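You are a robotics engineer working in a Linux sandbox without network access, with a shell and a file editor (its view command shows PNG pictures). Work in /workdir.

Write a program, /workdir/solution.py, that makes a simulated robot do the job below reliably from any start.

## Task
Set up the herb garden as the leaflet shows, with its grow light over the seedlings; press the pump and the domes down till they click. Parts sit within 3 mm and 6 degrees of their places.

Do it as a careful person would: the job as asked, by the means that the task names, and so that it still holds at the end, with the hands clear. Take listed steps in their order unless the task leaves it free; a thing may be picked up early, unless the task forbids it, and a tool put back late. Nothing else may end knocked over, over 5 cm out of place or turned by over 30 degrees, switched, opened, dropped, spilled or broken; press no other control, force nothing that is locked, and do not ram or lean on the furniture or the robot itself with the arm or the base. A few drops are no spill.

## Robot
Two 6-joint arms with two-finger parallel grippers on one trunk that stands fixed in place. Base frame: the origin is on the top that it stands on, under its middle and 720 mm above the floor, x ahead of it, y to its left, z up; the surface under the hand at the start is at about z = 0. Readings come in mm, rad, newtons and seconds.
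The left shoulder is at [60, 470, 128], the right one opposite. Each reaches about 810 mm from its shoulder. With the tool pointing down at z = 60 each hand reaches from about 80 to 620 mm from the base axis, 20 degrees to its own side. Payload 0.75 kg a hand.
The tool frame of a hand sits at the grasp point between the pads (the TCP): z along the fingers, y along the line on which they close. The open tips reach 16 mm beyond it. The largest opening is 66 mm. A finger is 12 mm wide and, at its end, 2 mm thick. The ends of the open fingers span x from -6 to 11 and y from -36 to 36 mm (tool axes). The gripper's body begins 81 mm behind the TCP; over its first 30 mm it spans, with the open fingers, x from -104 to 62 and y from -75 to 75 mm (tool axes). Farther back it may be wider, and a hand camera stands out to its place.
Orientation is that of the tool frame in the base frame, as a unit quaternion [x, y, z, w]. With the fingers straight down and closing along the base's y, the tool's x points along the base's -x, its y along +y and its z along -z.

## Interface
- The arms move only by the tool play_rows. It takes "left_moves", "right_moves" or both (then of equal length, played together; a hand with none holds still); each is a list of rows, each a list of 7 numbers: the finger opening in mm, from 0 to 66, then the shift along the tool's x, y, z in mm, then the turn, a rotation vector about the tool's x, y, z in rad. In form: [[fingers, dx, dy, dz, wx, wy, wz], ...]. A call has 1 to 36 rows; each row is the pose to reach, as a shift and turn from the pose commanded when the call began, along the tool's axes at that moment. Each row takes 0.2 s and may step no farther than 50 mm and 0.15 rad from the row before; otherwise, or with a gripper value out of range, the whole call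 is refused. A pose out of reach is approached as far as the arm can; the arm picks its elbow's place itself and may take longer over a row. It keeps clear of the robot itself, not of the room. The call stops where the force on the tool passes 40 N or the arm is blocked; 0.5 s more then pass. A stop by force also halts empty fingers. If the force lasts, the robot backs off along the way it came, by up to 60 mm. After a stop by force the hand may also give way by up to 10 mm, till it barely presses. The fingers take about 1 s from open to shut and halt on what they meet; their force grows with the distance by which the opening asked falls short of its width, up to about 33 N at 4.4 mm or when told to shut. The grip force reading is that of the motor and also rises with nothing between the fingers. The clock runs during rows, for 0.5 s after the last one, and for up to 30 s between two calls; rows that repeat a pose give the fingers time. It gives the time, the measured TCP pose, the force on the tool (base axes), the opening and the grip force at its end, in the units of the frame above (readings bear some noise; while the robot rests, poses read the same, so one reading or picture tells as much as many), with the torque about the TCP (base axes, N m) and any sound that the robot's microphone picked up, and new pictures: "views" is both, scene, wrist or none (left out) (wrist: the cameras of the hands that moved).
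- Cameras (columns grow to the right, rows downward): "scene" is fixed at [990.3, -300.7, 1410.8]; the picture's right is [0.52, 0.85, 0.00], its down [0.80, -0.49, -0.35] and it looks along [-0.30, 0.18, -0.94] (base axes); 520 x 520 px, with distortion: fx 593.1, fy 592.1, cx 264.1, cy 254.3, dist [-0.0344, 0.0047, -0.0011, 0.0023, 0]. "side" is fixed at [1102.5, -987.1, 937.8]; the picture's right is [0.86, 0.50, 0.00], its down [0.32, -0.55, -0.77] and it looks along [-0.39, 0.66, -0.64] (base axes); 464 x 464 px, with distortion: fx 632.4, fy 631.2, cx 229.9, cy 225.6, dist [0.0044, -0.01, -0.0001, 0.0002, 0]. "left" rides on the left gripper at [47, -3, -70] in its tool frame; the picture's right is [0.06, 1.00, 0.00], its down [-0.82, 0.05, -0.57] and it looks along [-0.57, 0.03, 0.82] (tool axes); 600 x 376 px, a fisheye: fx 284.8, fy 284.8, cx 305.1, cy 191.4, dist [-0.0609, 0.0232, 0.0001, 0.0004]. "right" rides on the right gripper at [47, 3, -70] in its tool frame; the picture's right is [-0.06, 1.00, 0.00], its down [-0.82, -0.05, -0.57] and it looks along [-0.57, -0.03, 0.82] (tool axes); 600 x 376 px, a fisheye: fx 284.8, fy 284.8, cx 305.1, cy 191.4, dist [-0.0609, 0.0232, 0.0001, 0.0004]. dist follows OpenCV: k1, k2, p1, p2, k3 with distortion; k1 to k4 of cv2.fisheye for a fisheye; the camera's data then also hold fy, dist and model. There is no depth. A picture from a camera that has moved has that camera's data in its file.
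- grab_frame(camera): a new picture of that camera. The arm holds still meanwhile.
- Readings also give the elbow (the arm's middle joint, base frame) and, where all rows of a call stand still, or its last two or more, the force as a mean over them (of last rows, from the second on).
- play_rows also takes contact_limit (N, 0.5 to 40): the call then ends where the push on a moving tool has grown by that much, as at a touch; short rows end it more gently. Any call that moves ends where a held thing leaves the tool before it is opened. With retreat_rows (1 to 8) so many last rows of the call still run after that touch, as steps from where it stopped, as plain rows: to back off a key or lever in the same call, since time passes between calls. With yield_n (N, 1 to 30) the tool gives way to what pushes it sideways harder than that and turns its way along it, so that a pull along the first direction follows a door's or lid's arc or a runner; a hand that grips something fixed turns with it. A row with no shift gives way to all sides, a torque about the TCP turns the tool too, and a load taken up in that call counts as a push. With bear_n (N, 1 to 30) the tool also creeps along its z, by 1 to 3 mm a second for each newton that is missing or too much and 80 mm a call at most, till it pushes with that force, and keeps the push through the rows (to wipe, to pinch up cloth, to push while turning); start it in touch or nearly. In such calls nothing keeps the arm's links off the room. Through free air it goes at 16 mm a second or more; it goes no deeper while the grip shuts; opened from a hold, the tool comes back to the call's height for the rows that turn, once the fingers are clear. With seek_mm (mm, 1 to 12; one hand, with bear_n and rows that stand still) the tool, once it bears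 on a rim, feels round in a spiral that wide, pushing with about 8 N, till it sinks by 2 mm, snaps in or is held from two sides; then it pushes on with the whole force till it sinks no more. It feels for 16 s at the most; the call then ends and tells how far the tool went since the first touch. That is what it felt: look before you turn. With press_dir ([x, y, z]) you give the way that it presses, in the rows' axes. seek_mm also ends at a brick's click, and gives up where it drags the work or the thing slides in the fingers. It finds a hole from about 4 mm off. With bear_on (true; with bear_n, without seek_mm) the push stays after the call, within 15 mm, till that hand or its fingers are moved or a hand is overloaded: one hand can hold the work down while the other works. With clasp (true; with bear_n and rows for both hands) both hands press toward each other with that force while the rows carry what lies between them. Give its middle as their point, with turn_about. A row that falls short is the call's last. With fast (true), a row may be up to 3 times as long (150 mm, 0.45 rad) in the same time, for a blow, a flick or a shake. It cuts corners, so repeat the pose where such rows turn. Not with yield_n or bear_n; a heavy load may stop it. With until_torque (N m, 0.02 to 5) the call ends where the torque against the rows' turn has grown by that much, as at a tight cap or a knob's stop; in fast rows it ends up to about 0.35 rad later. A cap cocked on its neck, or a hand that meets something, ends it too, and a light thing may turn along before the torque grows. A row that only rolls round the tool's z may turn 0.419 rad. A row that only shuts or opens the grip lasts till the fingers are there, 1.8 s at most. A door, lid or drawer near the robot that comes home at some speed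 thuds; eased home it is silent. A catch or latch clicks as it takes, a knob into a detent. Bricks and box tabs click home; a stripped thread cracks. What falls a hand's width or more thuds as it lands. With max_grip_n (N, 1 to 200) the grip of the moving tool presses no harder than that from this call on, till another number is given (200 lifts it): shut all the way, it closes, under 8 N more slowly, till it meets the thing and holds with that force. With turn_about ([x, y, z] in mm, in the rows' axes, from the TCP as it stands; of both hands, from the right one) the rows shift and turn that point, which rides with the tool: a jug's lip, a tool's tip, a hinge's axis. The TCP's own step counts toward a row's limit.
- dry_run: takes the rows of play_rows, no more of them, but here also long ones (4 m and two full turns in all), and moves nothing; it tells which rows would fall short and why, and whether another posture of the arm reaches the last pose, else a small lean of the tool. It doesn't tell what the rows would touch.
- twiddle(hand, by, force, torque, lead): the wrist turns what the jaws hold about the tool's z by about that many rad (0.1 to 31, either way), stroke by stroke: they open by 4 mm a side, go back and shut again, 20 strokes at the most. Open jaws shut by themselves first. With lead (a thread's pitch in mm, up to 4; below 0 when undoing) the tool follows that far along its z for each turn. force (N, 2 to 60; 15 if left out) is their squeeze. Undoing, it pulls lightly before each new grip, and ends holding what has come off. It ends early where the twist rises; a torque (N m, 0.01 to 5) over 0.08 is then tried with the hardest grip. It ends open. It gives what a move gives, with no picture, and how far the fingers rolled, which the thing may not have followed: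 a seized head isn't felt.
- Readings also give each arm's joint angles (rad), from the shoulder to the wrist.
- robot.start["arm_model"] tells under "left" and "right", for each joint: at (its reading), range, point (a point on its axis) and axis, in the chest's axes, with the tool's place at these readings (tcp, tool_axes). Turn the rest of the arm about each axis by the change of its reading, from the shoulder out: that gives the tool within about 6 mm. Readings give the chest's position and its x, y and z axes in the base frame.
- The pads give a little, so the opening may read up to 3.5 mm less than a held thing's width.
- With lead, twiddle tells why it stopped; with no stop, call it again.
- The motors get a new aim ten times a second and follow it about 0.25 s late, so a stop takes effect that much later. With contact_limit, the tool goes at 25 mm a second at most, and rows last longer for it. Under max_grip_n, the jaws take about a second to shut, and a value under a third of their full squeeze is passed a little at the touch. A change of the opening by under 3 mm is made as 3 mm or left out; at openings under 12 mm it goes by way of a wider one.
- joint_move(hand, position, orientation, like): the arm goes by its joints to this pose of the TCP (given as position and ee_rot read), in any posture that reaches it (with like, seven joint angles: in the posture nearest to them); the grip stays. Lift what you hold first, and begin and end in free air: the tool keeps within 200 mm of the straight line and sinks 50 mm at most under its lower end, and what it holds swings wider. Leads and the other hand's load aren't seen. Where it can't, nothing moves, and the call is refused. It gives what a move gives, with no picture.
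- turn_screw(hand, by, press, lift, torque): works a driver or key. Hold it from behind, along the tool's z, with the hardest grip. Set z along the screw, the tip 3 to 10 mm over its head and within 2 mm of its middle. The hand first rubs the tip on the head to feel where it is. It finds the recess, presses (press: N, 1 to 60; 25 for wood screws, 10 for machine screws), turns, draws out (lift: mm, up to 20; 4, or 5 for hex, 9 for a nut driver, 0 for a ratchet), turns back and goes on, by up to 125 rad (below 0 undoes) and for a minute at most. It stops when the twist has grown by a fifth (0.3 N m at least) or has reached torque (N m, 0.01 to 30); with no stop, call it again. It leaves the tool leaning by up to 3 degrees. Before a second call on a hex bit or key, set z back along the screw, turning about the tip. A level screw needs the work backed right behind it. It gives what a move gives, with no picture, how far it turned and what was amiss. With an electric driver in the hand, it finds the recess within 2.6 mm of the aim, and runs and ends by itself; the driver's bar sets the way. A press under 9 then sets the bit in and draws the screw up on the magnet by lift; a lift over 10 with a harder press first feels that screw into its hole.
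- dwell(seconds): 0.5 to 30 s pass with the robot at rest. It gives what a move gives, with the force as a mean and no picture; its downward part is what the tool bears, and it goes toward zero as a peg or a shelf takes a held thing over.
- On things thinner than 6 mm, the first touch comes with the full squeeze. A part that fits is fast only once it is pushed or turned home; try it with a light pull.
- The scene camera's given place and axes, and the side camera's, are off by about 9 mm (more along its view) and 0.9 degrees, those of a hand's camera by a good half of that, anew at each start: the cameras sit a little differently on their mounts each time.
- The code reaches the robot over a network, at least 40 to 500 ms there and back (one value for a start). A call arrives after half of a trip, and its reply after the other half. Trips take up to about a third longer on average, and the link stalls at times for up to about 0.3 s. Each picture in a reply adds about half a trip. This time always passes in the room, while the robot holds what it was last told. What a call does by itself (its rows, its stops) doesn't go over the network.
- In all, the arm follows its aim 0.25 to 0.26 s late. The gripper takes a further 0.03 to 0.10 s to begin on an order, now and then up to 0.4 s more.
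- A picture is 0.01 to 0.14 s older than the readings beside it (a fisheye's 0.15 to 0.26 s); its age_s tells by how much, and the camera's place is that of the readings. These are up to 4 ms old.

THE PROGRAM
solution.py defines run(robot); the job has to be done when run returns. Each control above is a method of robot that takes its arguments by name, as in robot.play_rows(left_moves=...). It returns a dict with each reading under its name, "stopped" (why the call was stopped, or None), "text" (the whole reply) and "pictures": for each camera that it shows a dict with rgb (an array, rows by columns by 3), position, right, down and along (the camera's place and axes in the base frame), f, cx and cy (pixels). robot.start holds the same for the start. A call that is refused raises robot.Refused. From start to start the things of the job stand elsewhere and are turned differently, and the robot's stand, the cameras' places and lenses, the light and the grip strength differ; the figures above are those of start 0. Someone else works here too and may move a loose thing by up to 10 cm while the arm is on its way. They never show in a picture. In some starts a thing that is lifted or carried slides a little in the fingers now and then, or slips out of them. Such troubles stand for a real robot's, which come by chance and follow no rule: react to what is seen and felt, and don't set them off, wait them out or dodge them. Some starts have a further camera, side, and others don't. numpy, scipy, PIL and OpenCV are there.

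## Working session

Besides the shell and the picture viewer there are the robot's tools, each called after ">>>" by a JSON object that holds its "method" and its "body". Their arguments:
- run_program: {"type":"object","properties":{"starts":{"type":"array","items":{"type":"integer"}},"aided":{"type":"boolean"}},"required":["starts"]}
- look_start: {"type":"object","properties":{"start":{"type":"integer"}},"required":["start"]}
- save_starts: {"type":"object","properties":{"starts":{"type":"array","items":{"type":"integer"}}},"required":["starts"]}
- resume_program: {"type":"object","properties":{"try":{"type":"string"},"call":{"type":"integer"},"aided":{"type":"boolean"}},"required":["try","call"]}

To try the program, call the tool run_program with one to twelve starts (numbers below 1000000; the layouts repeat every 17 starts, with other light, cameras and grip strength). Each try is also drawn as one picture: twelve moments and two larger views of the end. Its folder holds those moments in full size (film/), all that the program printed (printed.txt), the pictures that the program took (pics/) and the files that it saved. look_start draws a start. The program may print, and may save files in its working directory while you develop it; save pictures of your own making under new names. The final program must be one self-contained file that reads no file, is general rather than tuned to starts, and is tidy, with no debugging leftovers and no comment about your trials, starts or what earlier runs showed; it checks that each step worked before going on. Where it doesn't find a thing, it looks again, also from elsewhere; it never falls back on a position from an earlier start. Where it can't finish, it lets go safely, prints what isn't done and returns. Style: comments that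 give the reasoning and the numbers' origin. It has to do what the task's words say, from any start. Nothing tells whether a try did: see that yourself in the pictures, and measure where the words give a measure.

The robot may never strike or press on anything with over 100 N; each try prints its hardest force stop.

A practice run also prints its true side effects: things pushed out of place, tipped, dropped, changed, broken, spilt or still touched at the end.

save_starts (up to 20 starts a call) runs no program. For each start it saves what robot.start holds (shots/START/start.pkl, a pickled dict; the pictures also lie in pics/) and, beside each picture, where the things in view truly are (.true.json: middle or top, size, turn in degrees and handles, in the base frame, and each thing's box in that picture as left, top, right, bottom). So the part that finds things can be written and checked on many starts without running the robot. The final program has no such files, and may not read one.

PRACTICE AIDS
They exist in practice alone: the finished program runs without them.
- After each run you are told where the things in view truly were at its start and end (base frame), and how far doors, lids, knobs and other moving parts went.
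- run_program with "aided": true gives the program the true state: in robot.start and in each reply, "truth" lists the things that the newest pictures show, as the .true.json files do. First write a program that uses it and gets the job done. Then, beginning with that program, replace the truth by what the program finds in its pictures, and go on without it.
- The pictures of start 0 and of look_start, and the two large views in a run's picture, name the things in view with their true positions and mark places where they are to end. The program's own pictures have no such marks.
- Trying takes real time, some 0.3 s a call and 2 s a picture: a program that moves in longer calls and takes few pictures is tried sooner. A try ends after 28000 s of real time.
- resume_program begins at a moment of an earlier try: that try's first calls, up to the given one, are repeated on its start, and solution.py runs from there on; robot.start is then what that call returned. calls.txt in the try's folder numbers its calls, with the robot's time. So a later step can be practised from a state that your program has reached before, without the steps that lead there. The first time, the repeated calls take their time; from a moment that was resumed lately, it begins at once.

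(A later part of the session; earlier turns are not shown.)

```bash
cd /workdir; python3 -c "
import pickle, json, numpy as np, cv2
ims=[];ims2=[]
for s in range(17):
    d=pickle.load(open(f'shots/{s}/start.pkl','rb'))
    print(s, list(d['pictures']), d['left_position'], d['right_position'], d['arm_model']['left']['point'][0], d['arm_model']['right']['point'][0], d['chest position'], d['pictures']['scene']['position'], round(d['pictures']['scene']['f']), d['pictures']['scene']['rgb'].shape, d['pictures']['left']['f'],d['pictures']['left']['rgb'].shape)
    t=json.load(open(f'shots/{s}/pics/000_scene.true.json'))
    for th in sorted(t['things'],key=lambda x:x['name']):
        print('    ',th['name'],th['centre'],th['size'],th['yaw'],th['tilt'],th['foot_top_z'])
"
```

```text
0 ['scene', 'right', 'left', 'side'] [306.2, 178.8, 237.7] [329.9, -128.8, 236.8] [60.0, 470.0, -48.0] [60.0, -470.0, -48.0] [0.2, -0.0, 128.2] [ 990.3 -300.7 1410.8] 593 (520, 520, 3) 284.8 (376, 600, 3)
     basil seedling [647.0, 292.0, 19.0] [39.0, 39.0, 75.0] -87.0 80 [-13.0, 51.0]
     basil seedling [543.0, 308.0, 46.0] [39.0, 39.0, 75.0] 89.0 0 [8.0, 83.0]
     basil seedling [626.0, 424.0, 38.0] [39.0, 39.0, 75.0] -1.0 0 [0.0, 75.0]
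     garden deck [387.0, -341.0, 26.0] [241.0, 107.0, 22.0] 90.0 0 [15.0, 37.0]
     grow light [456.0, 287.0, 17.0] [237.0, 18.0, 212.0] 89.0 90 [8.0, 26.0]
     herb garden leaflet [157.0, -96.0, 133.0] [420.0, 193.0, 265.0] 91.0 0 [0.0, 265.0]
     herb garden tank [465.0, -40.0, 43.0] [278.0, 115.0, 85.0] 94.0 0 [0.0, 85.0]
     level float [570.0, -290.0, 61.0] [21.0, 21.0, 105.0] 90.0 0 [8.0, 113.0]
     net pot [498.0, -330.0, 36.0] [56.0, 53.0, 55.0] -78.0 0 [8.0, 63.0]
     net pot [633.0, -505.0, 23.0] [56.0, 53.0, 55.0] -127.0 76 [-21.0, 66.0]
     net pot [495.0, -522.0, 23.0] [56.0, 53.0, 55.0] 164.0 76 [-21.0, 66.0]
     seedling board [467.0, 287.0, 4.0] [260.0, 280.0, 8.0] 89.0 0 [0.0, 8.0]
     seedling dome [461.0, 240.0, 39.0] [55.0, 52.0, 61.0] 89.0 0 [8.0, 69.0]
     seedling dome [612.0, 142.0, 35.0] [55.0, 52.0, 61.0] -75.0 9 [-1.0, 70.0]
     seedling dome [465.0, 388.0, 39.0] [55.0, 52.0, 61.0] 89.0 0 [8.0, 69.0]
     water pump [576.0, -405.0, 24.0] [40.0, 30.0, 31.0] 178.0 0 [8.0, 39.0]
1 ['scene', 'right', 'left', 'side'] [202.2, 697.7, 304.3] [382.5, -639.7, 223.6] [60.0, 470.0, -48.0] [60.0, -470.0, -48.0] [0.1, -0.0, 128.0] [ 987.5   56.6 1303.4] 368 (520, 520, 3) 284.8 (376, 600, 3)
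     basil seedling [611.0, 226.0, 46.0] [39.0, 39.0, 75.0] 54.0 0 [8.0, 83.0]
     basil seedling [651.0, 415.0, 19.0] [39.0, 39.0, 75.0] 85.0 80 [-13.0, 51.0]
     basil seedling [550.0, 434.0, 46.0] [39.0, 39.0, 75.0] 90.0 0 [8.0, 83.0]
     deck board [490.0, -293.0, 8.0] [260.0, 280.0, 15.0] 83.0 0 [0.0, 15.0]
     garden deck [415.0, -285.0, 26.0] [241.0, 107.0, 22.0] 83.0 0 [15.0, 37.0]
     grow light [464.0, 339.0, 17.0] [237.0, 18.0, 212.0] 90.0 90 [8.0, 26.0]
     herb garden tank [473.0, 49.0, 43.0] [278.0, 115.0, 85.0] 89.0 0 [0.0, 85.0]
     level float [603.0, -256.0, 61.0] [21.0, 21.0, 105.0] 83.0 0 [8.0, 113.0]
     net pot [537.0, -367.0, 36.0] [56.0, 53.0, 55.0] -37.0 0 [8.0, 63.0]
     net pot [526.0, -264.0, 36.0] [56.0, 53.0, 55.0] -68.0 0 [8.0, 63.0]
     net pot [621.0, -114.0, 23.0] [56.0, 53.0, 55.0] -38.0 76 [-18.0, 63.0]
     seedling dome [470.0, 292.0, 39.0] [55.0, 52.0, 61.0] 90.0 0 [8.0, 69.0]
     seedling dome [425.0, 366.0, 39.0] [55.0, 52.0, 61.0] 90.0 0 [8.0, 69.0]
     seedling dome [470.0, 440.0, 39.0] [55.0, 52.0, 61.0] 90.0 0 [8.0, 69.0]
     water pump [614.0, -437.0, 22.0] [40.0, 30.0, 31.0] 90.0 18 [0.0, 45.0]
2 ['scene', 'right', 'left', 'side'] [297.2, 193.4, 288.5] [343.3, -86.1, 235.3] [60.0, 470.0, -48.0] [60.0, -470.0, -48.0] [0.0, -0.1, 127.9] [ 582.  -167.3 1177.8] 444 (520, 520, 3) 284.8 (376, 600, 3)
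     basil seedling [584.0, 276.0, 46.0] [39.0, 39.0, 75.0] 85.0 0 [8.0, 83.0]
     basil seedling [611.0, 217.0, 38.0] [39.0, 39.0, 75.0] 42.0 0 [0.0, 75.0]
     basil seedling [616.0, 433.0, 38.0] [39.0, 39.0, 75.0] -110.0 0 [0.0, 75.0]
     garden deck [413.0, -390.0, 25.0] [241.0, 107.0, 22.0] -91.0 4 [4.0, 45.0]
     grow light [445.0, 281.0, 17.0] [237.0, 18.0, 212.0] 83.0 90 [8.0, 26.0]
     herb garden leaflet [195.0, -126.0, 133.0] [420.0, 193.0, 265.0] 80.0 0 [0.0, 265.0]
     herb garden tank [501.0, -32.0, 43.0] [278.0, 115.0, 85.0] 86.0 0 [0.0, 85.0]
     level float [614.0, -308.0, 61.0] [21.0, 21.0, 105.0] 82.0 0 [8.0, 113.0]
     net pot [529.0, -376.0, 36.0] [56.0, 53.0, 55.0] -6.0 0 [8.0, 63.0]
     net pot [543.0, -283.0, 36.0] [56.0, 53.0, 55.0] -111.0 0 [8.0, 63.0]
     net pot [617.0, -527.0, 23.0] [56.0, 53.0, 55.0] -178.0 76 [-21.0, 66.0]
     seedling board [456.0, 280.0, 4.0] [260.0, 280.0, 8.0] 83.0 0 [0.0, 8.0]
     seedling dome [446.0, 233.0, 39.0] [55.0, 52.0, 61.0] 83.0 0 [8.0, 69.0]
     seedling dome [409.0, 312.0, 39.0] [55.0, 52.0, 61.0] 83.0 0 [8.0, 69.0]
     seedling dome [463.0, 380.0, 39.0] [55.0, 52.0, 61.0] 83.0 0 [8.0, 69.0]
     water pump [523.0, -202.0, 20.0] [40.0, 30.0, 31.0] -7.0 21 [0.0, 40.0]
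3 ['scene', 'right', 'left', 'side'] [326.2, 262.7, 297.2] [290.8, -9.2, 236.5] [60.0, 470.0, -48.0] [60.0, -470.0, -48.0] [0.0, -0.1, 127.8] [ 867.9 -113.2 1102.3] 450 (520, 520, 3) 284.8 (376, 600, 3)
     basil seedling [645.0, 325.0, 19.0] [39.0, 39.0, 75.0] -90.0 80 [-9.0, 47.0]
     basil seedling [546.0, 429.0, 46.0] [39.0, 39.0, 75.0] 88.0 0 [8.0, 83.0]
     basil seedling [599.0, 393.0, 46.0] [39.0, 39.0, 75.0] 180.0 0 [8.0, 83.0]
     garden deck [411.0, -224.0, 26.0] [241.0, 107.0, 22.0] 87.0 0 [15.0, 37.0]
     grow light [460.0, 409.0, 17.0] [237.0, 18.0, 212.0] 88.0 90 [8.0, 26.0]
     herb garden leaflet [163.0, 5.0, 133.0] [420.0, 193.0, 265.0] 91.0 0 [0.0, 265.0]
     herb garden tank [486.0, 102.0, 43.0] [278.0, 115.0, 85.0] 98.0 0 [0.0, 85.0]
     level float [596.0, -182.0, 61.0] [21.0, 21.0, 105.0] 87.0 0 [8.0, 113.0]
     net pot [605.0, -360.0, 36.0] [56.0, 53.0, 55.0] -49.0 0 [8.0, 63.0]
     net pot [517.0, -304.0, 36.0] [56.0, 53.0, 55.0] 41.0 0 [8.0, 63.0]
     net pot [586.0, -127.0, 36.0] [56.0, 53.0, 55.0] -172.0 0 [8.0, 63.0]
     seedling board [471.0, 409.0, 4.0] [260.0, 280.0, 8.0] 88.0 0 [0.0, 8.0]
     seedling dome [464.0, 362.0, 39.0] [55.0, 52.0, 61.0] 88.0 0 [8.0, 69.0]
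     seedling dome [422.0, 437.0, 39.0] [55.0, 52.0, 61.0] 88.0 0 [8.0, 69.0]
     seedling dome [469.0, 510.0, 39.0] [55.0, 52.0, 61.0] 88.0 0 [8.0, 69.0]
     water pump [507.0, -177.0, 24.0] [40.0, 30.0, 31.0] 111.0 0 [8.0, 39.0]
4 ['scene', 'right', 'left', 'side'] [310.1, 281.9, 341.3] [391.2, -622.4, 223.2] [60.0, 470.0, -48.0] [60.0, -470.0, -48.0] [-0.2, -0.2, 128.0] [ 717.4    6.9 1254.7] 476 (520, 520, 3) 284.8 (376, 600, 3)
     basil seedling [589.0, 496.0, 46.0] [39.0, 39.0, 75.0] -84.0 0 [8.0, 83.0]
     basil seedling [293.0, 337.0, 19.0] [39.0, 39.0, 75.0] 103.0 80 [-9.0, 47.0]
     basil seedling [611.0, 411.0, 46.0] [39.0, 39.0, 75.0] -142.0 0 [8.0, 83.0]
     garden deck [413.0, -370.0, 20.0] [241.0, 107.0, 22.0] -83.0 4 [0.0, 40.0]
     grow light [462.0, 397.0, 17.0] [237.0, 18.0, 212.0] 101.0 90 [8.0, 26.0]
     herb garden leaflet [176.0, -28.0, 133.0] [420.0, 193.0, 265.0] 89.0 0 [0.0, 265.0]
     herb garden tank [476.0, 80.0, 43.0] [278.0, 115.0, 85.0] 93.0 0 [0.0, 85.0]
     level float [571.0, -187.0, 61.0] [21.0, 21.0, 105.0] 95.0 0 [8.0, 113.0]
     net pot [574.0, -364.0, 36.0] [56.0, 53.0, 55.0] 36.0 0 [8.0, 63.0]
     net pot [430.0, -152.0, 36.0] [56.0, 53.0, 55.0] -17.0 0 [8.0, 63.0]
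     net pot [508.0, -122.0, 36.0] [56.0, 53.0, 55.0] -79.0 0 [8.0, 63.0]
     seedling board [473.0, 399.0, 4.0] [260.0, 280.0, 8.0] 101.0 0 [0.0, 8.0]
     seedling dome [477.0, 351.0, 39.0] [55.0, 52.0, 61.0] 101.0 0 [8.0, 69.0]
     seedling dome [419.0, 415.0, 39.0] [55.0, 52.0, 61.0] 101.0 0 [8.0, 69.0]
     seedling dome [449.0, 497.0, 39.0] [55.0, 52.0, 61.0] 101.0 0 [8.0, 69.0]
     water pump [579.0, -287.0, 24.0] [40.0, 30.0, 31.0] 95.0 0 [8.0, 39.0]
5 ['scene', 'right', 'left', 'side'] [298.5, 294.2, 335.3] [290.1, -6.9, 235.4] [60.0, 470.0, -48.0] [60.0, -470.0, -48.0] [-0.1, 0.0, 127.9] [ 813.6 -154.1 1165.6] 451 (520, 520, 3) 284.8 (376, 600, 3)
     basil seedling [626.0, 282.0, 38.0] [39.0, 39.0, 75.0] -52.0 0 [0.0, 75.0]
     basil seedling [650.0, 419.0, 19.0] [39.0, 39.0, 75.0] 66.0 80 [-13.0, 51.0]
     basil seedling [608.0, 532.0, 46.0] [39.0, 39.0, 75.0] -85.0 0 [8.0, 83.0]
     deck board [483.0, -238.0, 8.0] [260.0, 280.0, 15.0] 89.0 0 [0.0, 15.0]
     garden deck [408.0, -237.0, 26.0] [241.0, 107.0, 22.0] 89.0 0 [15.0, 37.0]
     grow light [452.0, 421.0, 17.0] [237.0, 18.0, 212.0] 86.0 90 [8.0, 26.0]
     herb garden leaflet [190.0, 24.0, 133.0] [420.0, 193.0, 265.0] 98.0 0 [0.0, 265.0]
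     herb garden tank [479.0, 87.0, 43.0] [278.0, 115.0, 85.0] 80.0 0 [0.0, 85.0]
     level float [592.0, -191.0, 61.0] [21.0, 21.0, 105.0] 89.0 0 [8.0, 113.0]
     net pot [565.0, -432.0, 23.0] [56.0, 53.0, 55.0] 14.0 76 [-21.0, 66.0]
     net pot [519.0, -239.0, 36.0] [56.0, 53.0, 55.0] 89.0 0 [8.0, 63.0]
     net pot [650.0, -59.0, 23.0] [56.0, 53.0, 55.0] -66.0 76 [-18.0, 63.0]
     seedling dome [454.0, 373.0, 39.0] [55.0, 52.0, 61.0] 86.0 0 [8.0, 69.0]
     seedling dome [415.0, 450.0, 39.0] [55.0, 52.0, 61.0] 86.0 0 [8.0, 69.0]
     seedling dome [465.0, 521.0, 39.0] [55.0, 52.0, 61.0] 86.0 0 [8.0, 69.0]
     water pump [612.0, -265.0, 24.0] [40.0, 30.0, 31.0] -30.0 0 [8.0, 39.0]
6 ['scene', 'right', 'left', 'side'] [307.5, 176.8, 237.5] [372.2, -658.0, 222.7] [60.0, 470.0, -48.0] [60.0, -470.0, -48.0] [-0.1, -0.0, 128.2] [ 875.6  -14.6 1178. ] 419 (520, 520, 3) 284.8 (376, 600, 3)
     basil seedling [608.0, 256.0, 46.0] [39.0, 39.0, 75.0] 123.0 0 [8.0, 83.0]
     basil seedling [652.0, 306.0, 19.0] [39.0, 39.0, 75.0] 94.0 80 [-15.0, 53.0]
     basil seedling [632.0, 430.0, 38.0] [39.0, 39.0, 75.0] 94.0 0 [0.0, 75.0]
     garden deck [411.0, -388.0, 26.0] [241.0, 107.0, 22.0] 98.0 0 [15.0, 37.0]
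     grow light [463.0, 296.0, 17.0] [237.0, 18.0, 212.0] 87.0 90 [8.0, 26.0]
     herb garden leaflet [183.0, -113.0, 133.0] [420.0, 193.0, 265.0] 97.0 0 [0.0, 265.0]
     herb garden tank [497.0, -10.0, 43.0] [278.0, 115.0, 85.0] 78.0 0 [0.0, 85.0]
     level float [586.0, -313.0, 61.0] [21.0, 21.0, 105.0] 98.0 0 [8.0, 113.0]
     net pot [586.0, -174.0, 23.0] [56.0, 53.0, 55.0] -138.0 76 [-18.0, 63.0]
     net pot [521.0, -372.0, 36.0] [56.0, 53.0, 55.0] 98.0 0 [8.0, 63.0]
     net pot [509.0, -285.0, 36.0] [56.0, 53.0, 55.0] 98.0 0 [8.0, 63.0]
     seedling board [474.0, 295.0, 4.0] [260.0, 280.0, 8.0] 87.0 0 [0.0, 8.0]
     seedling dome [466.0, 248.0, 39.0] [55.0, 52.0, 61.0] 87.0 0 [8.0, 69.0]
     seedling dome [426.0, 324.0, 39.0] [55.0, 52.0, 61.0] 87.0 0 [8.0, 69.0]
     seedling dome [475.0, 396.0, 39.0] [55.0, 52.0, 61.0] 87.0 0 [8.0, 69.0]
     water pump [625.0, -378.0, 24.0] [40.0, 30.0, 31.0] 135.0 0 [8.0, 39.0]
7 ['scene', 'right', 'left', 'side'] [312.7, 278.0, 278.4] [390.9, -622.2, 225.8] [60.0, 470.0, -48.0] [60.0, -470.0, -48.0] [-0.0, -0.0, 128.1] [ 847.3  -54.4 1202.2] 387 (520, 520, 3) 284.8 (376, 600, 3)
     basil seedling [547.0, 338.0, 46.0] [39.0, 39.0, 75.0] 88.0 0 [8.0, 83.0]
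     basil seedling [650.0, 408.0, 19.0] [39.0, 39.0, 75.0] -82.0 80 [-15.0, 53.0]
     basil seedling [615.0, 489.0, 46.0] [39.0, 39.0, 75.0] 124.0 0 [8.0, 83.0]
     garden deck [320.0, -321.0, 23.0] [241.0, 107.0, 22.0] 40.0 5 [0.0, 46.0]
     grow light [462.0, 390.0, 17.0] [237.0, 18.0, 212.0] 88.0 90 [8.0, 26.0]
     herb garden leaflet [166.0, 136.0, 133.0] [420.0, 193.0, 265.0] 92.0 0 [0.0, 265.0]
     herb garden tank [472.0, 88.0, 43.0] [278.0, 115.0, 85.0] 99.0 0 [0.0, 85.0]
     level float [569.0, -202.0, 61.0] [21.0, 21.0, 105.0] 90.0 0 [8.0, 113.0]
     net pot [556.0, -363.0, 36.0] [56.0, 53.0, 55.0] 108.0 0 [8.0, 63.0]
     net pot [497.0, -252.0, 36.0] [56.0, 53.0, 55.0] 90.0 0 [8.0, 63.0]
     net pot [519.0, -132.0, 36.0] [56.0, 53.0, 55.0] 163.0 0 [8.0, 63.0]
     seedling board [473.0, 390.0, 4.0] [260.0, 280.0, 8.0] 88.0 0 [0.0, 8.0]
     seedling dome [467.0, 342.0, 39.0] [55.0, 52.0, 61.0] 88.0 0 [8.0, 69.0]
     seedling dome [424.0, 417.0, 39.0] [55.0, 52.0, 61.0] 88.0 0 [8.0, 69.0]
     seedling dome [633.0, 293.0, 35.0] [55.0, 52.0, 61.0] 70.0 10 [-1.0, 71.0]
     water pump [563.0, -251.0, 24.0] [40.0, 30.0, 31.0] -48.0 0 [8.0, 39.0]
8 ['scene', 'right', 'left', 'side'] [308.4, 283.3, 343.8] [288.7, -26.9, 234.4] [60.0, 470.0, -48.0] [60.0, -470.0, -48.0] [-0.0, 0.2, 128.1] [ 645.1 -138.8 1168. ] 425 (520, 520, 3) 284.8 (376, 600, 3)
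     basil seedling [646.0, 249.0, 19.0] [39.0, 39.0, 75.0] 61.0 80 [-9.0, 47.0]
     basil seedling [660.0, 435.0, 19.0] [39.0, 39.0, 75.0] 91.0 80 [-9.0, 47.0]
     basil seedling [652.0, 355.0, 19.0] [39.0, 39.0, 75.0] -105.0 80 [-13.0, 51.0]
     deck board [464.0, -240.0, 8.0] [260.0, 280.0, 15.0] 89.0 0 [0.0, 15.0]
     garden deck [330.0, -286.0, 23.0] [241.0, 107.0, 22.0] -75.0 8 [4.0, 41.0]
     grow light [464.0, 389.0, 17.0] [237.0, 18.0, 212.0] 90.0 90 [8.0, 26.0]
     herb garden leaflet [169.0, 108.0, 133.0] [420.0, 193.0, 265.0] 92.0 0 [0.0, 265.0]
     herb garden tank [469.0, 93.0, 43.0] [278.0, 115.0, 85.0] 94.0 0 [0.0, 85.0]
     level float [573.0, -192.0, 61.0] [21.0, 21.0, 105.0] 89.0 0 [8.0, 113.0]
     net pot [570.0, -429.0, 23.0] [56.0, 53.0, 55.0] 4.0 76 [-10.0, 55.0]
     net pot [492.0, -216.0, 36.0] [56.0, 53.0, 55.0] -91.0 0 [8.0, 63.0]
     net pot [553.0, -54.0, 23.0] [56.0, 53.0, 55.0] 39.0 76 [-18.0, 63.0]
     seedling dome [470.0, 342.0, 39.0] [55.0, 52.0, 61.0] 90.0 0 [8.0, 69.0]
     seedling dome [425.0, 416.0, 39.0] [55.0, 52.0, 61.0] 90.0 0 [8.0, 69.0]
     seedling dome [470.0, 490.0, 39.0] [55.0, 52.0, 61.0] 90.0 0 [8.0, 69.0]
     water pump [490.0, -302.0, 24.0] [40.0, 30.0, 31.0] -57.0 0 [8.0, 39.0]
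9 ['scene', 'right', 'left', 'side'] [337.3, 247.9, 266.4] [351.6, -46.6, 234.9] [60.0, 470.0, -48.0] [60.0, -470.0, -48.0] [0.0, -0.0, 128.0] [ 938.5 -129.  1103.7] 458 (520, 520, 3) 284.8 (376, 600, 3)
     basil seedling [564.0, 156.0, 38.0] [39.0, 39.0, 75.0] 104.0 0 [0.0, 75.0]
     basil seedling [654.0, 303.0, 19.0] [39.0, 39.0, 75.0] -82.0 80 [-13.0, 51.0]
     basil seedling [597.0, 410.0, 46.0] [39.0, 39.0, 75.0] -166.0 0 [8.0, 83.0]
     garden deck [375.0, -337.0, 26.0] [241.0, 107.0, 22.0] 86.0 0 [15.0, 37.0]
     grow light [462.0, 322.0, 17.0] [237.0, 18.0, 212.0] 94.0 90 [8.0, 26.0]
     herb garden leaflet [173.0, 10.0, 133.0] [420.0, 193.0, 265.0] 91.0 0 [0.0, 265.0]
     herb garden tank [462.0, -26.0, 43.0] [278.0, 115.0, 85.0] 86.0 0 [0.0, 85.0]
     level float [561.0, -299.0, 61.0] [21.0, 21.0, 105.0] 86.0 0 [8.0, 113.0]
     net pot [623.0, -191.0, 23.0] [56.0, 53.0, 55.0] 131.0 76 [-21.0, 66.0]
     net pot [490.0, -395.0, 36.0] [56.0, 53.0, 55.0] 71.0 0 [8.0, 63.0]
     net pot [488.0, -216.0, 36.0] [56.0, 53.0, 55.0] -176.0 0 [8.0, 63.0]
     seedling board [473.0, 324.0, 4.0] [260.0, 280.0, 8.0] 94.0 0 [0.0, 8.0]
     seedling dome [472.0, 275.0, 39.0] [55.0, 52.0, 61.0] 94.0 0 [8.0, 69.0]
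     seedling dome [421.0, 346.0, 39.0] [55.0, 52.0, 61.0] 94.0 0 [8.0, 69.0]
     seedling dome [460.0, 423.0, 39.0] [55.0, 52.0, 61.0] 94.0 0 [8.0, 69.0]
     water pump [550.0, -475.0, 24.0] [40.0, 30.0, 31.0] -21.0 0 [8.0, 39.0]
10 ['scene', 'right', 'left', 'side'] [380.9, 275.4, 237.9] [289.9, -12.5, 235.4] [60.0, 470.0, -48.0] [60.0, -470.0, -48.0] [-0.1, 0.2, 128.0] [ 818.3   95.7 1124.2] 408 (520, 520, 3) 284.8 (376, 600, 3)
     basil seedling [612.0, 292.0, 46.0] [39.0, 39.0, 75.0] 170.0 0 [8.0, 83.0]
     basil seedling [653.0, 333.0, 19.0] [39.0, 39.0, 75.0] 128.0 80 [-9.0, 47.0]
     basil seedling [621.0, 534.0, 38.0] [39.0, 39.0, 75.0] 169.0 0 [0.0, 75.0]
     garden deck [340.0, -266.0, 23.0] [241.0, 107.0, 22.0] 4.0 6 [0.0, 47.0]
     grow light [464.0, 389.0, 17.0] [237.0, 18.0, 212.0] 90.0 90 [8.0, 26.0]
     herb garden leaflet [201.0, 49.0, 133.0] [420.0, 193.0, 265.0] 85.0 0 [0.0, 265.0]
     herb garden tank [510.0, 67.0, 43.0] [278.0, 115.0, 85.0] 95.0 0 [0.0, 85.0]
     level float [583.0, -190.0, 61.0] [21.0, 21.0, 105.0] 90.0 0 [8.0, 113.0]
     net pot [535.0, -425.0, 23.0] [56.0, 53.0, 55.0] -2.0 76 [-10.0, 55.0]
     net pot [450.0, -424.0, 23.0] [56.0, 53.0, 55.0] -148.0 76 [-18.0, 63.0]
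     net pot [471.0, -147.0, 36.0] [56.0, 53.0, 55.0] -104.0 0 [8.0, 63.0]
     seedling board [475.0, 390.0, 4.0] [260.0, 280.0, 8.0] 90.0 0 [0.0, 8.0]
     seedling dome [470.0, 342.0, 39.0] [55.0, 52.0, 61.0] 90.0 0 [8.0, 69.0]
     seedling dome [425.0, 416.0, 39.0] [55.0, 52.0, 61.0] 90.0 0 [8.0, 69.0]
     seedling dome [634.0, 452.0, 35.0] [55.0, 52.0, 61.0] -157.0 12 [-2.0, 72.0]
     water pump [606.0, -277.0, 24.0] [40.0, 30.0, 31.0] -43.0 0 [8.0, 39.0]
11 ['scene', 'right', 'left', 'side'] [301.2, 186.2, 281.5] [366.0, -669.2, 255.1] [60.0, 470.0, -48.0] [60.0, -470.0, -48.0] [-0.1, -0.1, 128.1] [ 948.7 -125.7 1175.7] 393 (520, 520, 3) 284.8 (376, 600, 3)
     basil seedling [632.0, 247.0, 38.0] [39.0, 39.0, 75.0] 121.0 0 [0.0, 75.0]
     basil seedling [543.0, 334.0, 46.0] [39.0, 39.0, 75.0] 90.0 0 [8.0, 83.0]
     basil seedling [543.0, 406.0, 46.0] [39.0, 39.0, 75.0] 90.0 0 [8.0, 83.0]
     garden deck [406.0, -335.0, 26.0] [241.0, 107.0, 22.0] 102.0 0 [15.0, 37.0]
     grow light [457.0, 311.0, 17.0] [237.0, 18.0, 212.0] 90.0 90 [8.0, 26.0]
     herb garden leaflet [163.0, 63.0, 133.0] [420.0, 193.0, 265.0] 92.0 0 [0.0, 265.0]
     herb garden tank [500.0, 18.0, 43.0] [278.0, 115.0, 85.0] 96.0 0 [0.0, 85.0]
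     level float [575.0, -248.0, 61.0] [21.0, 21.0, 105.0] 102.0 0 [8.0, 113.0]
     net pot [638.0, -476.0, 23.0] [56.0, 53.0, 55.0] -123.0 76 [-18.0, 63.0]
     net pot [563.0, -329.0, 36.0] [56.0, 53.0, 55.0] 176.0 0 [8.0, 63.0]
     net pot [492.0, -232.0, 36.0] [56.0, 53.0, 55.0] -118.0 0 [8.0, 63.0]
     seedling board [468.0, 311.0, 4.0] [260.0, 280.0, 8.0] 90.0 0 [0.0, 8.0]
     seedling dome [623.0, 374.0, 36.0] [55.0, 52.0, 61.0] 42.0 13 [-2.0, 74.0]
     seedling dome [418.0, 337.0, 39.0] [55.0, 52.0, 61.0] 90.0 0 [8.0, 69.0]
     seedling dome [463.0, 411.0, 39.0] [55.0, 52.0, 61.0] 90.0 0 [8.0, 69.0]
     water pump [562.0, -186.0, 24.0] [40.0, 30.0, 31.0] -49.0 0 [8.0, 39.0]
12 ['scene', 'right', 'left', 'side'] [320.4, 269.0, 237.8] [373.5, -657.5, 253.4] [60.0, 470.0, -48.0] [60.0, -470.0, -48.0] [-0.0, -0.0, 128.0] [ 879.8  -83.8 1194. ] 392 (520, 520, 3) 284.8 (376, 600, 3)
     basil seedling [599.0, 151.0, 46.0] [39.0, 39.0, 75.0] -105.0 0 [8.0, 83.0]
     basil seedling [659.0, 357.0, 19.0] [39.0, 39.0, 75.0] 83.0 80 [-9.0, 47.0]
     basil seedling [557.0, 368.0, 46.0] [39.0, 39.0, 75.0] 85.0 0 [8.0, 83.0]
     deck board [476.0, -363.0, 8.0] [260.0, 280.0, 15.0] 91.0 0 [0.0, 15.0]
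     garden deck [365.0, -469.0, 21.0] [241.0, 107.0, 22.0] 94.0 4 [1.0, 41.0]
     grow light [462.0, 282.0, 17.0] [237.0, 18.0, 212.0] 85.0 90 [8.0, 26.0]
     herb garden tank [464.0, -20.0, 43.0] [278.0, 115.0, 85.0] 93.0 0 [0.0, 85.0]
     level float [583.0, -312.0, 61.0] [21.0, 21.0, 105.0] 91.0 0 [8.0, 113.0]
     net pot [372.0, -268.0, 36.0] [56.0, 53.0, 55.0] 15.0 0 [8.0, 63.0]
     net pot [464.0, -263.0, 36.0] [56.0, 53.0, 55.0] 171.0 0 [8.0, 63.0]
     net pot [559.0, -233.0, 36.0] [56.0, 53.0, 55.0] 110.0 0 [8.0, 63.0]
     seedling board [473.0, 282.0, 4.0] [260.0, 280.0, 8.0] 85.0 0 [0.0, 8.0]
     seedling dome [464.0, 235.0, 39.0] [55.0, 52.0, 61.0] 85.0 0 [8.0, 69.0]
     seedling dome [426.0, 312.0, 39.0] [55.0, 52.0, 61.0] 85.0 0 [8.0, 69.0]
     seedling dome [624.0, 252.0, 36.0] [55.0, 52.0, 61.0] -62.0 15 [-3.0, 75.0]
     water pump [596.0, -478.0, 24.0] [40.0, 30.0, 31.0] 78.0 0 [8.0, 39.0]
13 ['scene', 'right', 'left', 'side'] [334.5, 252.5, 266.0] [346.6, -73.7, 235.1] [60.0, 470.0, -48.0] [60.0, -470.0, -48.0] [-0.0, -0.1, 128.1] [ 777.7 -147.5 1133.2] 452 (520, 520, 3) 284.8 (376, 600, 3)
     basil seedling [660.0, 318.0, 19.0] [39.0, 39.0, 75.0] 71.0 80 [-13.0, 51.0]
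     basil seedling [550.0, 362.0, 46.0] [39.0, 39.0, 75.0] 90.0 0 [8.0, 83.0]
     basil seedling [631.0, 216.0, 38.0] [39.0, 39.0, 75.0] -149.0 0 [0.0, 75.0]
     garden deck [375.0, -331.0, 23.0] [241.0, 107.0, 22.0] -49.0 7 [2.0, 45.0]
     grow light [464.0, 339.0, 17.0] [237.0, 18.0, 212.0] 90.0 90 [8.0, 26.0]
     herb garden leaflet [170.0, 94.0, 133.0] [420.0, 193.0, 265.0] 94.0 0 [0.0, 265.0]
     herb garden tank [497.0, 36.0, 43.0] [278.0, 115.0, 85.0] 93.0 0 [0.0, 85.0]
     level float [602.0, -220.0, 61.0] [21.0, 21.0, 105.0] 93.0 0 [8.0, 113.0]
     net pot [582.0, -458.0, 23.0] [56.0, 53.0, 55.0] -9.0 76 [-21.0, 66.0]
     net pot [620.0, -149.0, 36.0] [56.0, 53.0, 55.0] -30.0 0 [8.0, 63.0]
     net pot [544.0, -210.0, 36.0] [56.0, 53.0, 55.0] -163.0 0 [8.0, 63.0]
     seedling board [475.0, 340.0, 4.0] [260.0, 280.0, 8.0] 90.0 0 [0.0, 8.0]
     seedling dome [470.0, 292.0, 39.0] [55.0, 52.0, 61.0] 90.0 0 [8.0, 69.0]
     seedling dome [425.0, 366.0, 39.0] [55.0, 52.0, 61.0] 90.0 0 [8.0, 69.0]
     seedling dome [470.0, 440.0, 39.0] [55.0, 52.0, 61.0] 90.0 0 [8.0, 69.0]
     water pump [577.0, -312.0, 24.0] [40.0, 30.0, 31.0] 117.0 0 [8.0, 39.0]
14 ['scene', 'right', 'left', 'side'] [325.5, 324.0, 283.0] [389.3, -627.3, 256.3] [60.0, 470.0, -48.0] [60.0, -470.0, -48.0] [-0.3, -0.0, 128.1] [ 636.6 -147.8 1239.8] 439 (520, 520, 3) 284.8 (376, 600, 3)
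     basil seedling [613.0, 279.0, 46.0] [39.0, 39.0, 75.0] -146.0 0 [8.0, 83.0]
     basil seedling [550.0, 412.0, 46.0] [39.0, 39.0, 75.0] 90.0 0 [8.0, 83.0]
     basil seedling [550.0, 484.0, 46.0] [39.0, 39.0, 75.0] 90.0 0 [8.0, 83.0]
     garden deck [323.0, -316.0, 23.0] [241.0, 107.0, 22.0] 163.0 6 [0.0, 47.0]
     grow light [464.0, 389.0, 17.0] [237.0, 18.0, 212.0] 90.0 90 [8.0, 26.0]
     herb garden leaflet [186.0, 20.0, 133.0] [420.0, 193.0, 265.0] 90.0 0 [0.0, 265.0]
     herb garden tank [491.0, 68.0, 43.0] [278.0, 115.0, 85.0] 92.0 0 [0.0, 85.0]
     level float [567.0, -209.0, 61.0] [21.0, 21.0, 105.0] 95.0 0 [8.0, 113.0]
     net pot [582.0, -369.0, 36.0] [56.0, 53.0, 55.0] 34.0 0 [8.0, 63.0]
     net pot [571.0, -76.0, 23.0] [56.0, 53.0, 55.0] -169.0 76 [-21.0, 66.0]
     net pot [474.0, -137.0, 36.0] [56.0, 53.0, 55.0] -169.0 0 [8.0, 63.0]
     seedling board [475.0, 390.0, 4.0] [260.0, 280.0, 8.0] 90.0 0 [0.0, 8.0]
     seedling dome [470.0, 342.0, 39.0] [55.0, 52.0, 61.0] 90.0 0 [8.0, 69.0]
     seedling dome [425.0, 416.0, 39.0] [55.0, 52.0, 61.0] 90.0 0 [8.0, 69.0]
     seedling dome [633.0, 473.0, 35.0] [55.0, 52.0, 61.0] -180.0 12 [0.0, 71.0]
     water pump [619.0, -209.0, 20.0] [40.0, 30.0, 31.0] 169.0 12 [0.0, 40.0]
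15 ['scene', 'right', 'left', 'side'] [269.9, 230.3, 335.7] [287.2, -41.6, 261.3] [60.0, 470.0, -48.0] [60.0, -470.0, -48.0] [0.1, -0.1, 128.0] [ 958.1  -88.4 1136.8] 424 (520, 520, 3) 284.8 (376, 600, 3)
     basil seedling [545.0, 302.0, 46.0] [39.0, 39.0, 75.0] 99.0 0 [8.0, 83.0]
     basil seedling [624.0, 334.0, 38.0] [39.0, 39.0, 75.0] 32.0 0 [0.0, 75.0]
     basil seedling [626.0, 410.0, 38.0] [39.0, 39.0, 75.0] 35.0 0 [0.0, 75.0]
     garden deck [350.0, -373.0, 23.0] [241.0, 107.0, 22.0] 170.0 6 [0.0, 46.0]
     grow light [452.0, 338.0, 17.0] [237.0, 18.0, 212.0] 99.0 90 [8.0, 26.0]
     herb garden leaflet [180.0, -10.0, 133.0] [420.0, 193.0, 265.0] 90.0 0 [0.0, 265.0]
     herb garden tank [494.0, -20.0, 43.0] [278.0, 115.0, 85.0] 101.0 0 [0.0, 85.0]
     level float [613.0, -288.0, 61.0] [21.0, 21.0, 105.0] 86.0 0 [8.0, 113.0]
     net pot [396.0, -254.0, 36.0] [56.0, 53.0, 55.0] -18.0 0 [8.0, 63.0]
     net pot [614.0, -526.0, 23.0] [56.0, 53.0, 55.0] 35.0 76 [-18.0, 63.0]
     net pot [593.0, -227.0, 36.0] [56.0, 53.0, 55.0] 107.0 0 [8.0, 63.0]
     seedling board [463.0, 340.0, 4.0] [260.0, 280.0, 8.0] 99.0 0 [0.0, 8.0]
     seedling dome [466.0, 292.0, 39.0] [55.0, 52.0, 61.0] 99.0 0 [8.0, 69.0]
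     seedling dome [410.0, 358.0, 39.0] [55.0, 52.0, 61.0] 99.0 0 [8.0, 69.0]
     seedling dome [442.0, 438.0, 39.0] [55.0, 52.0, 61.0] 99.0 0 [8.0, 69.0]
     water pump [535.0, -366.0, 24.0] [40.0, 30.0, 31.0] 174.0 0 [8.0, 39.0]
16 ['scene', 'right', 'left', 'side'] [278.9, 312.0, 322.4] [397.3, -608.7, 224.3] [60.0, 470.0, -48.0] [60.0, -470.0, -48.0] [-0.1, 0.0, 127.9] [ 770.1  -21.5 1245.4] 376 (520, 520, 3) 284.8 (376, 600, 3)
     basil seedling [620.0, 418.0, 38.0] [39.0, 39.0, 75.0] -114.0 0 [0.0, 75.0]
     basil seedling [649.0, 492.0, 19.0] [39.0, 39.0, 75.0] -64.0 80 [-13.0, 51.0]
     basil seedling [629.0, 263.0, 38.0] [39.0, 39.0, 75.0] -156.0 0 [0.0, 75.0]
     deck board [494.0, -278.0, 8.0] [260.0, 280.0, 15.0] 86.0 0 [0.0, 15.0]
     garden deck [419.0, -273.0, 26.0] [241.0, 107.0, 22.0] 86.0 0 [15.0, 37.0]
     grow light [445.0, 384.0, 17.0] [237.0, 18.0, 212.0] 83.0 90 [8.0, 26.0]
     herb garden tank [501.0, 31.0, 43.0] [278.0, 115.0, 85.0] -98.0 0 [0.0, 85.0]
     level float [605.0, -235.0, 61.0] [21.0, 21.0, 105.0] 86.0 0 [8.0, 113.0]
     net pot [529.0, -202.0, 36.0] [56.0, 53.0, 55.0] 151.0 0 [8.0, 63.0]
     net pot [530.0, -280.0, 36.0] [56.0, 53.0, 55.0] 86.0 0 [8.0, 63.0]
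     net pot [618.0, -309.0, 36.0] [56.0, 53.0, 55.0] 178.0 0 [8.0, 63.0]
     seedling board [456.0, 383.0, 4.0] [260.0, 280.0, 8.0] 83.0 0 [0.0, 8.0]
     seedling dome [445.0, 336.0, 39.0] [55.0, 52.0, 61.0] 83.0 0 [8.0, 69.0]
     seedling dome [410.0, 415.0, 39.0] [55.0, 52.0, 61.0] 83.0 0 [8.0, 69.0]
     seedling dome [463.0, 483.0, 39.0] [55.0, 52.0, 61.0] 83.0 0 [8.0, 69.0]
     water pump [617.0, -384.0, 24.0] [40.0, 30.0, 31.0] 75.0 0 [8.0, 39.0]
```

```bash
cd /workdir; mkdir -p view; python3 -c "
import pickle, json, numpy as np, cv2
for s in range(17):
    d=pickle.load(open(f'shots/{s}/start.pkl','rb'))
    a=cv2.resize(d['pictures']['scene']['rgb'],(1040,1040),interpolation=cv2.INTER_CUBIC)
    b=cv2.resize(d['pictures']['side']['rgb'],(1040,1040),interpolation=cv2.INTER_CUBIC)
    cv2.imwrite(f'view/s{s}.png',np.hstack([a,b])[:,:,::-1])
"
```

```text
(no output)
```

View /workdir/view/s0.png

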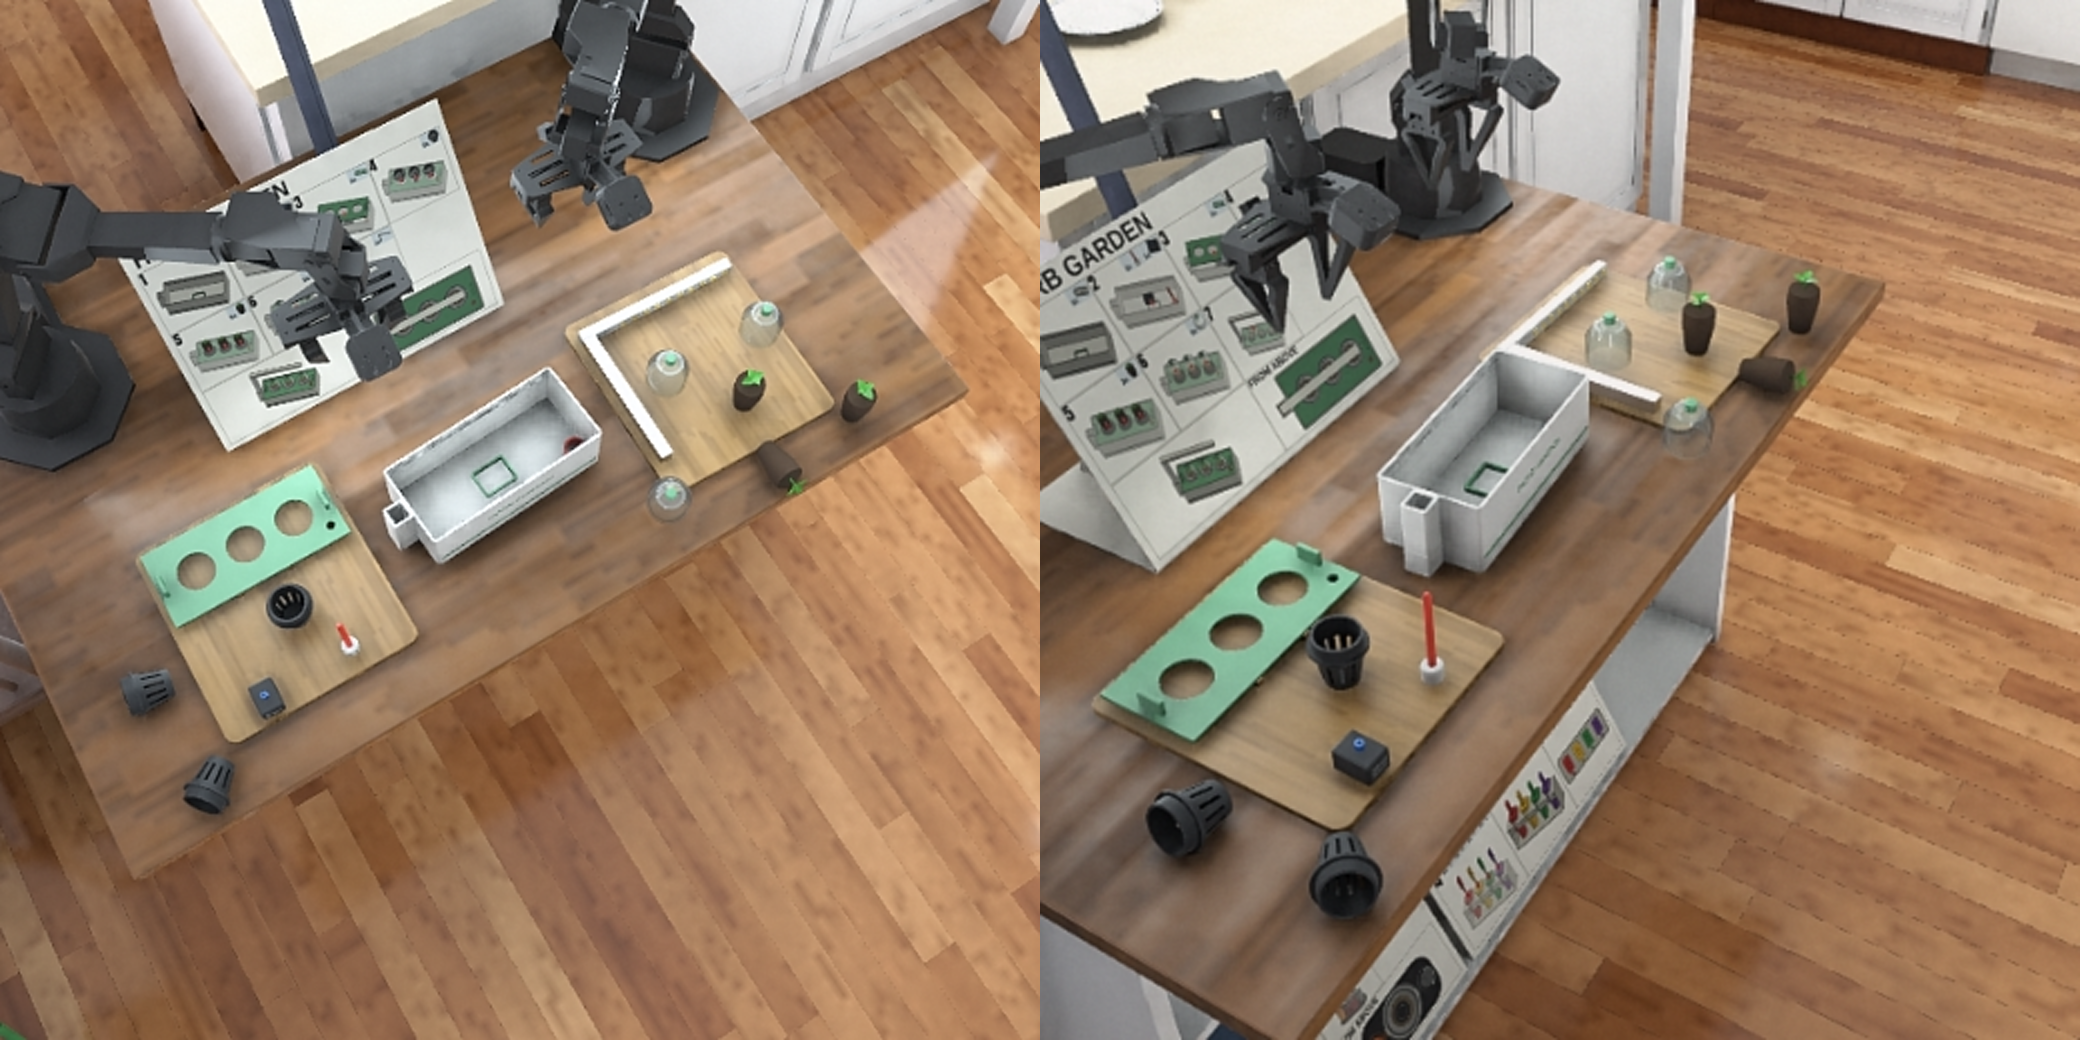

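View /workdir/view/s7.png

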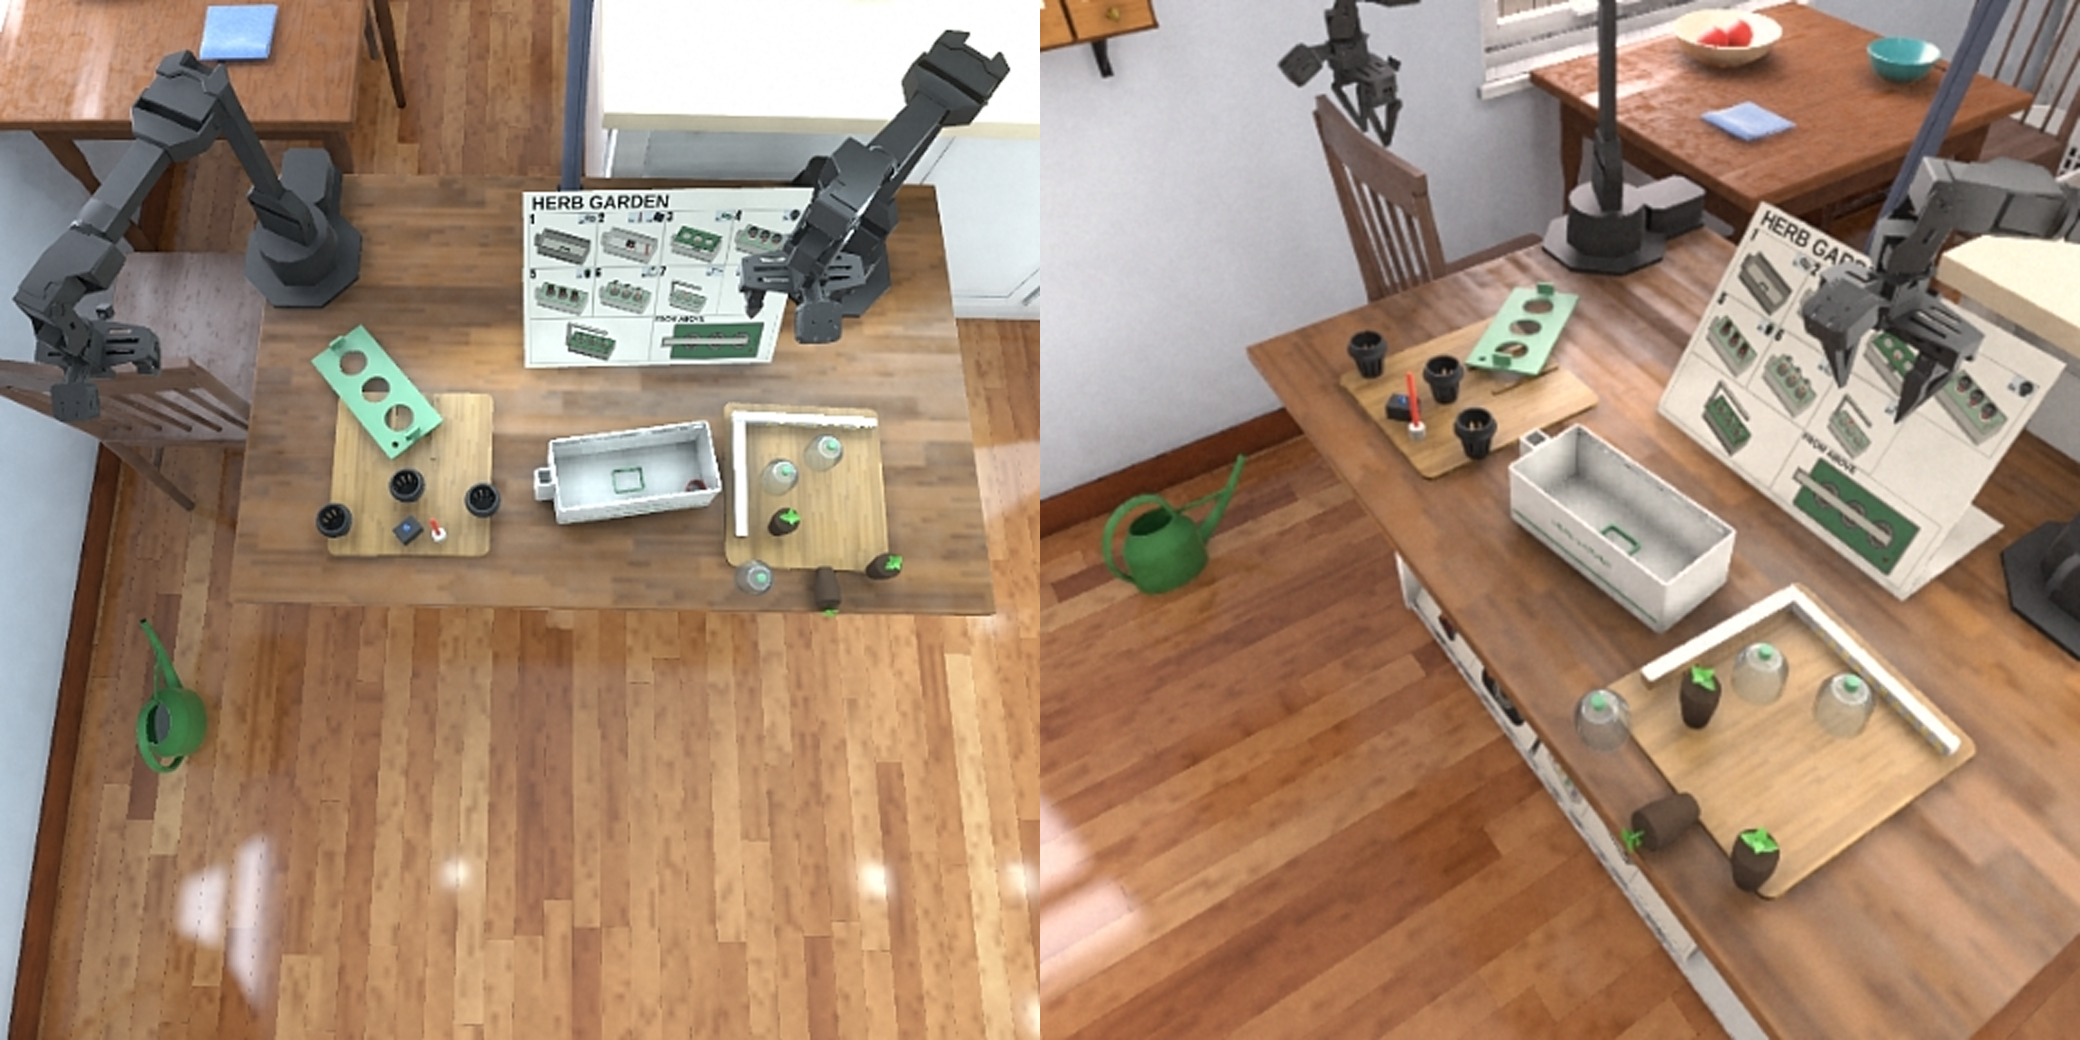

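```bash
cd /workdir; python3 -c "
import pickle, json, numpy as np, cv2
ims=[]
for s in range(17):
    d=pickle.load(open(f'shots/{s}/start.pkl','rb'))
    a=cv2.resize(d['pictures']['scene']['rgb'],(680,680),interpolation=cv2.INTER_CUBIC).copy()
    cv2.putText(a,str(s),(10,40),0,1.2,(255,255,0),3)
    ims.append(a)
ims.append(ims[0]*0)
for k in range(3):
    cv2.imwrite(f'view/all{k}.png',np.vstack([np.hstack(ims[6*k:6*k+3]),np.hstack(ims[6*k+3:6*k+6])])[:,:,::-1])
"
```

```text
(no output)
```

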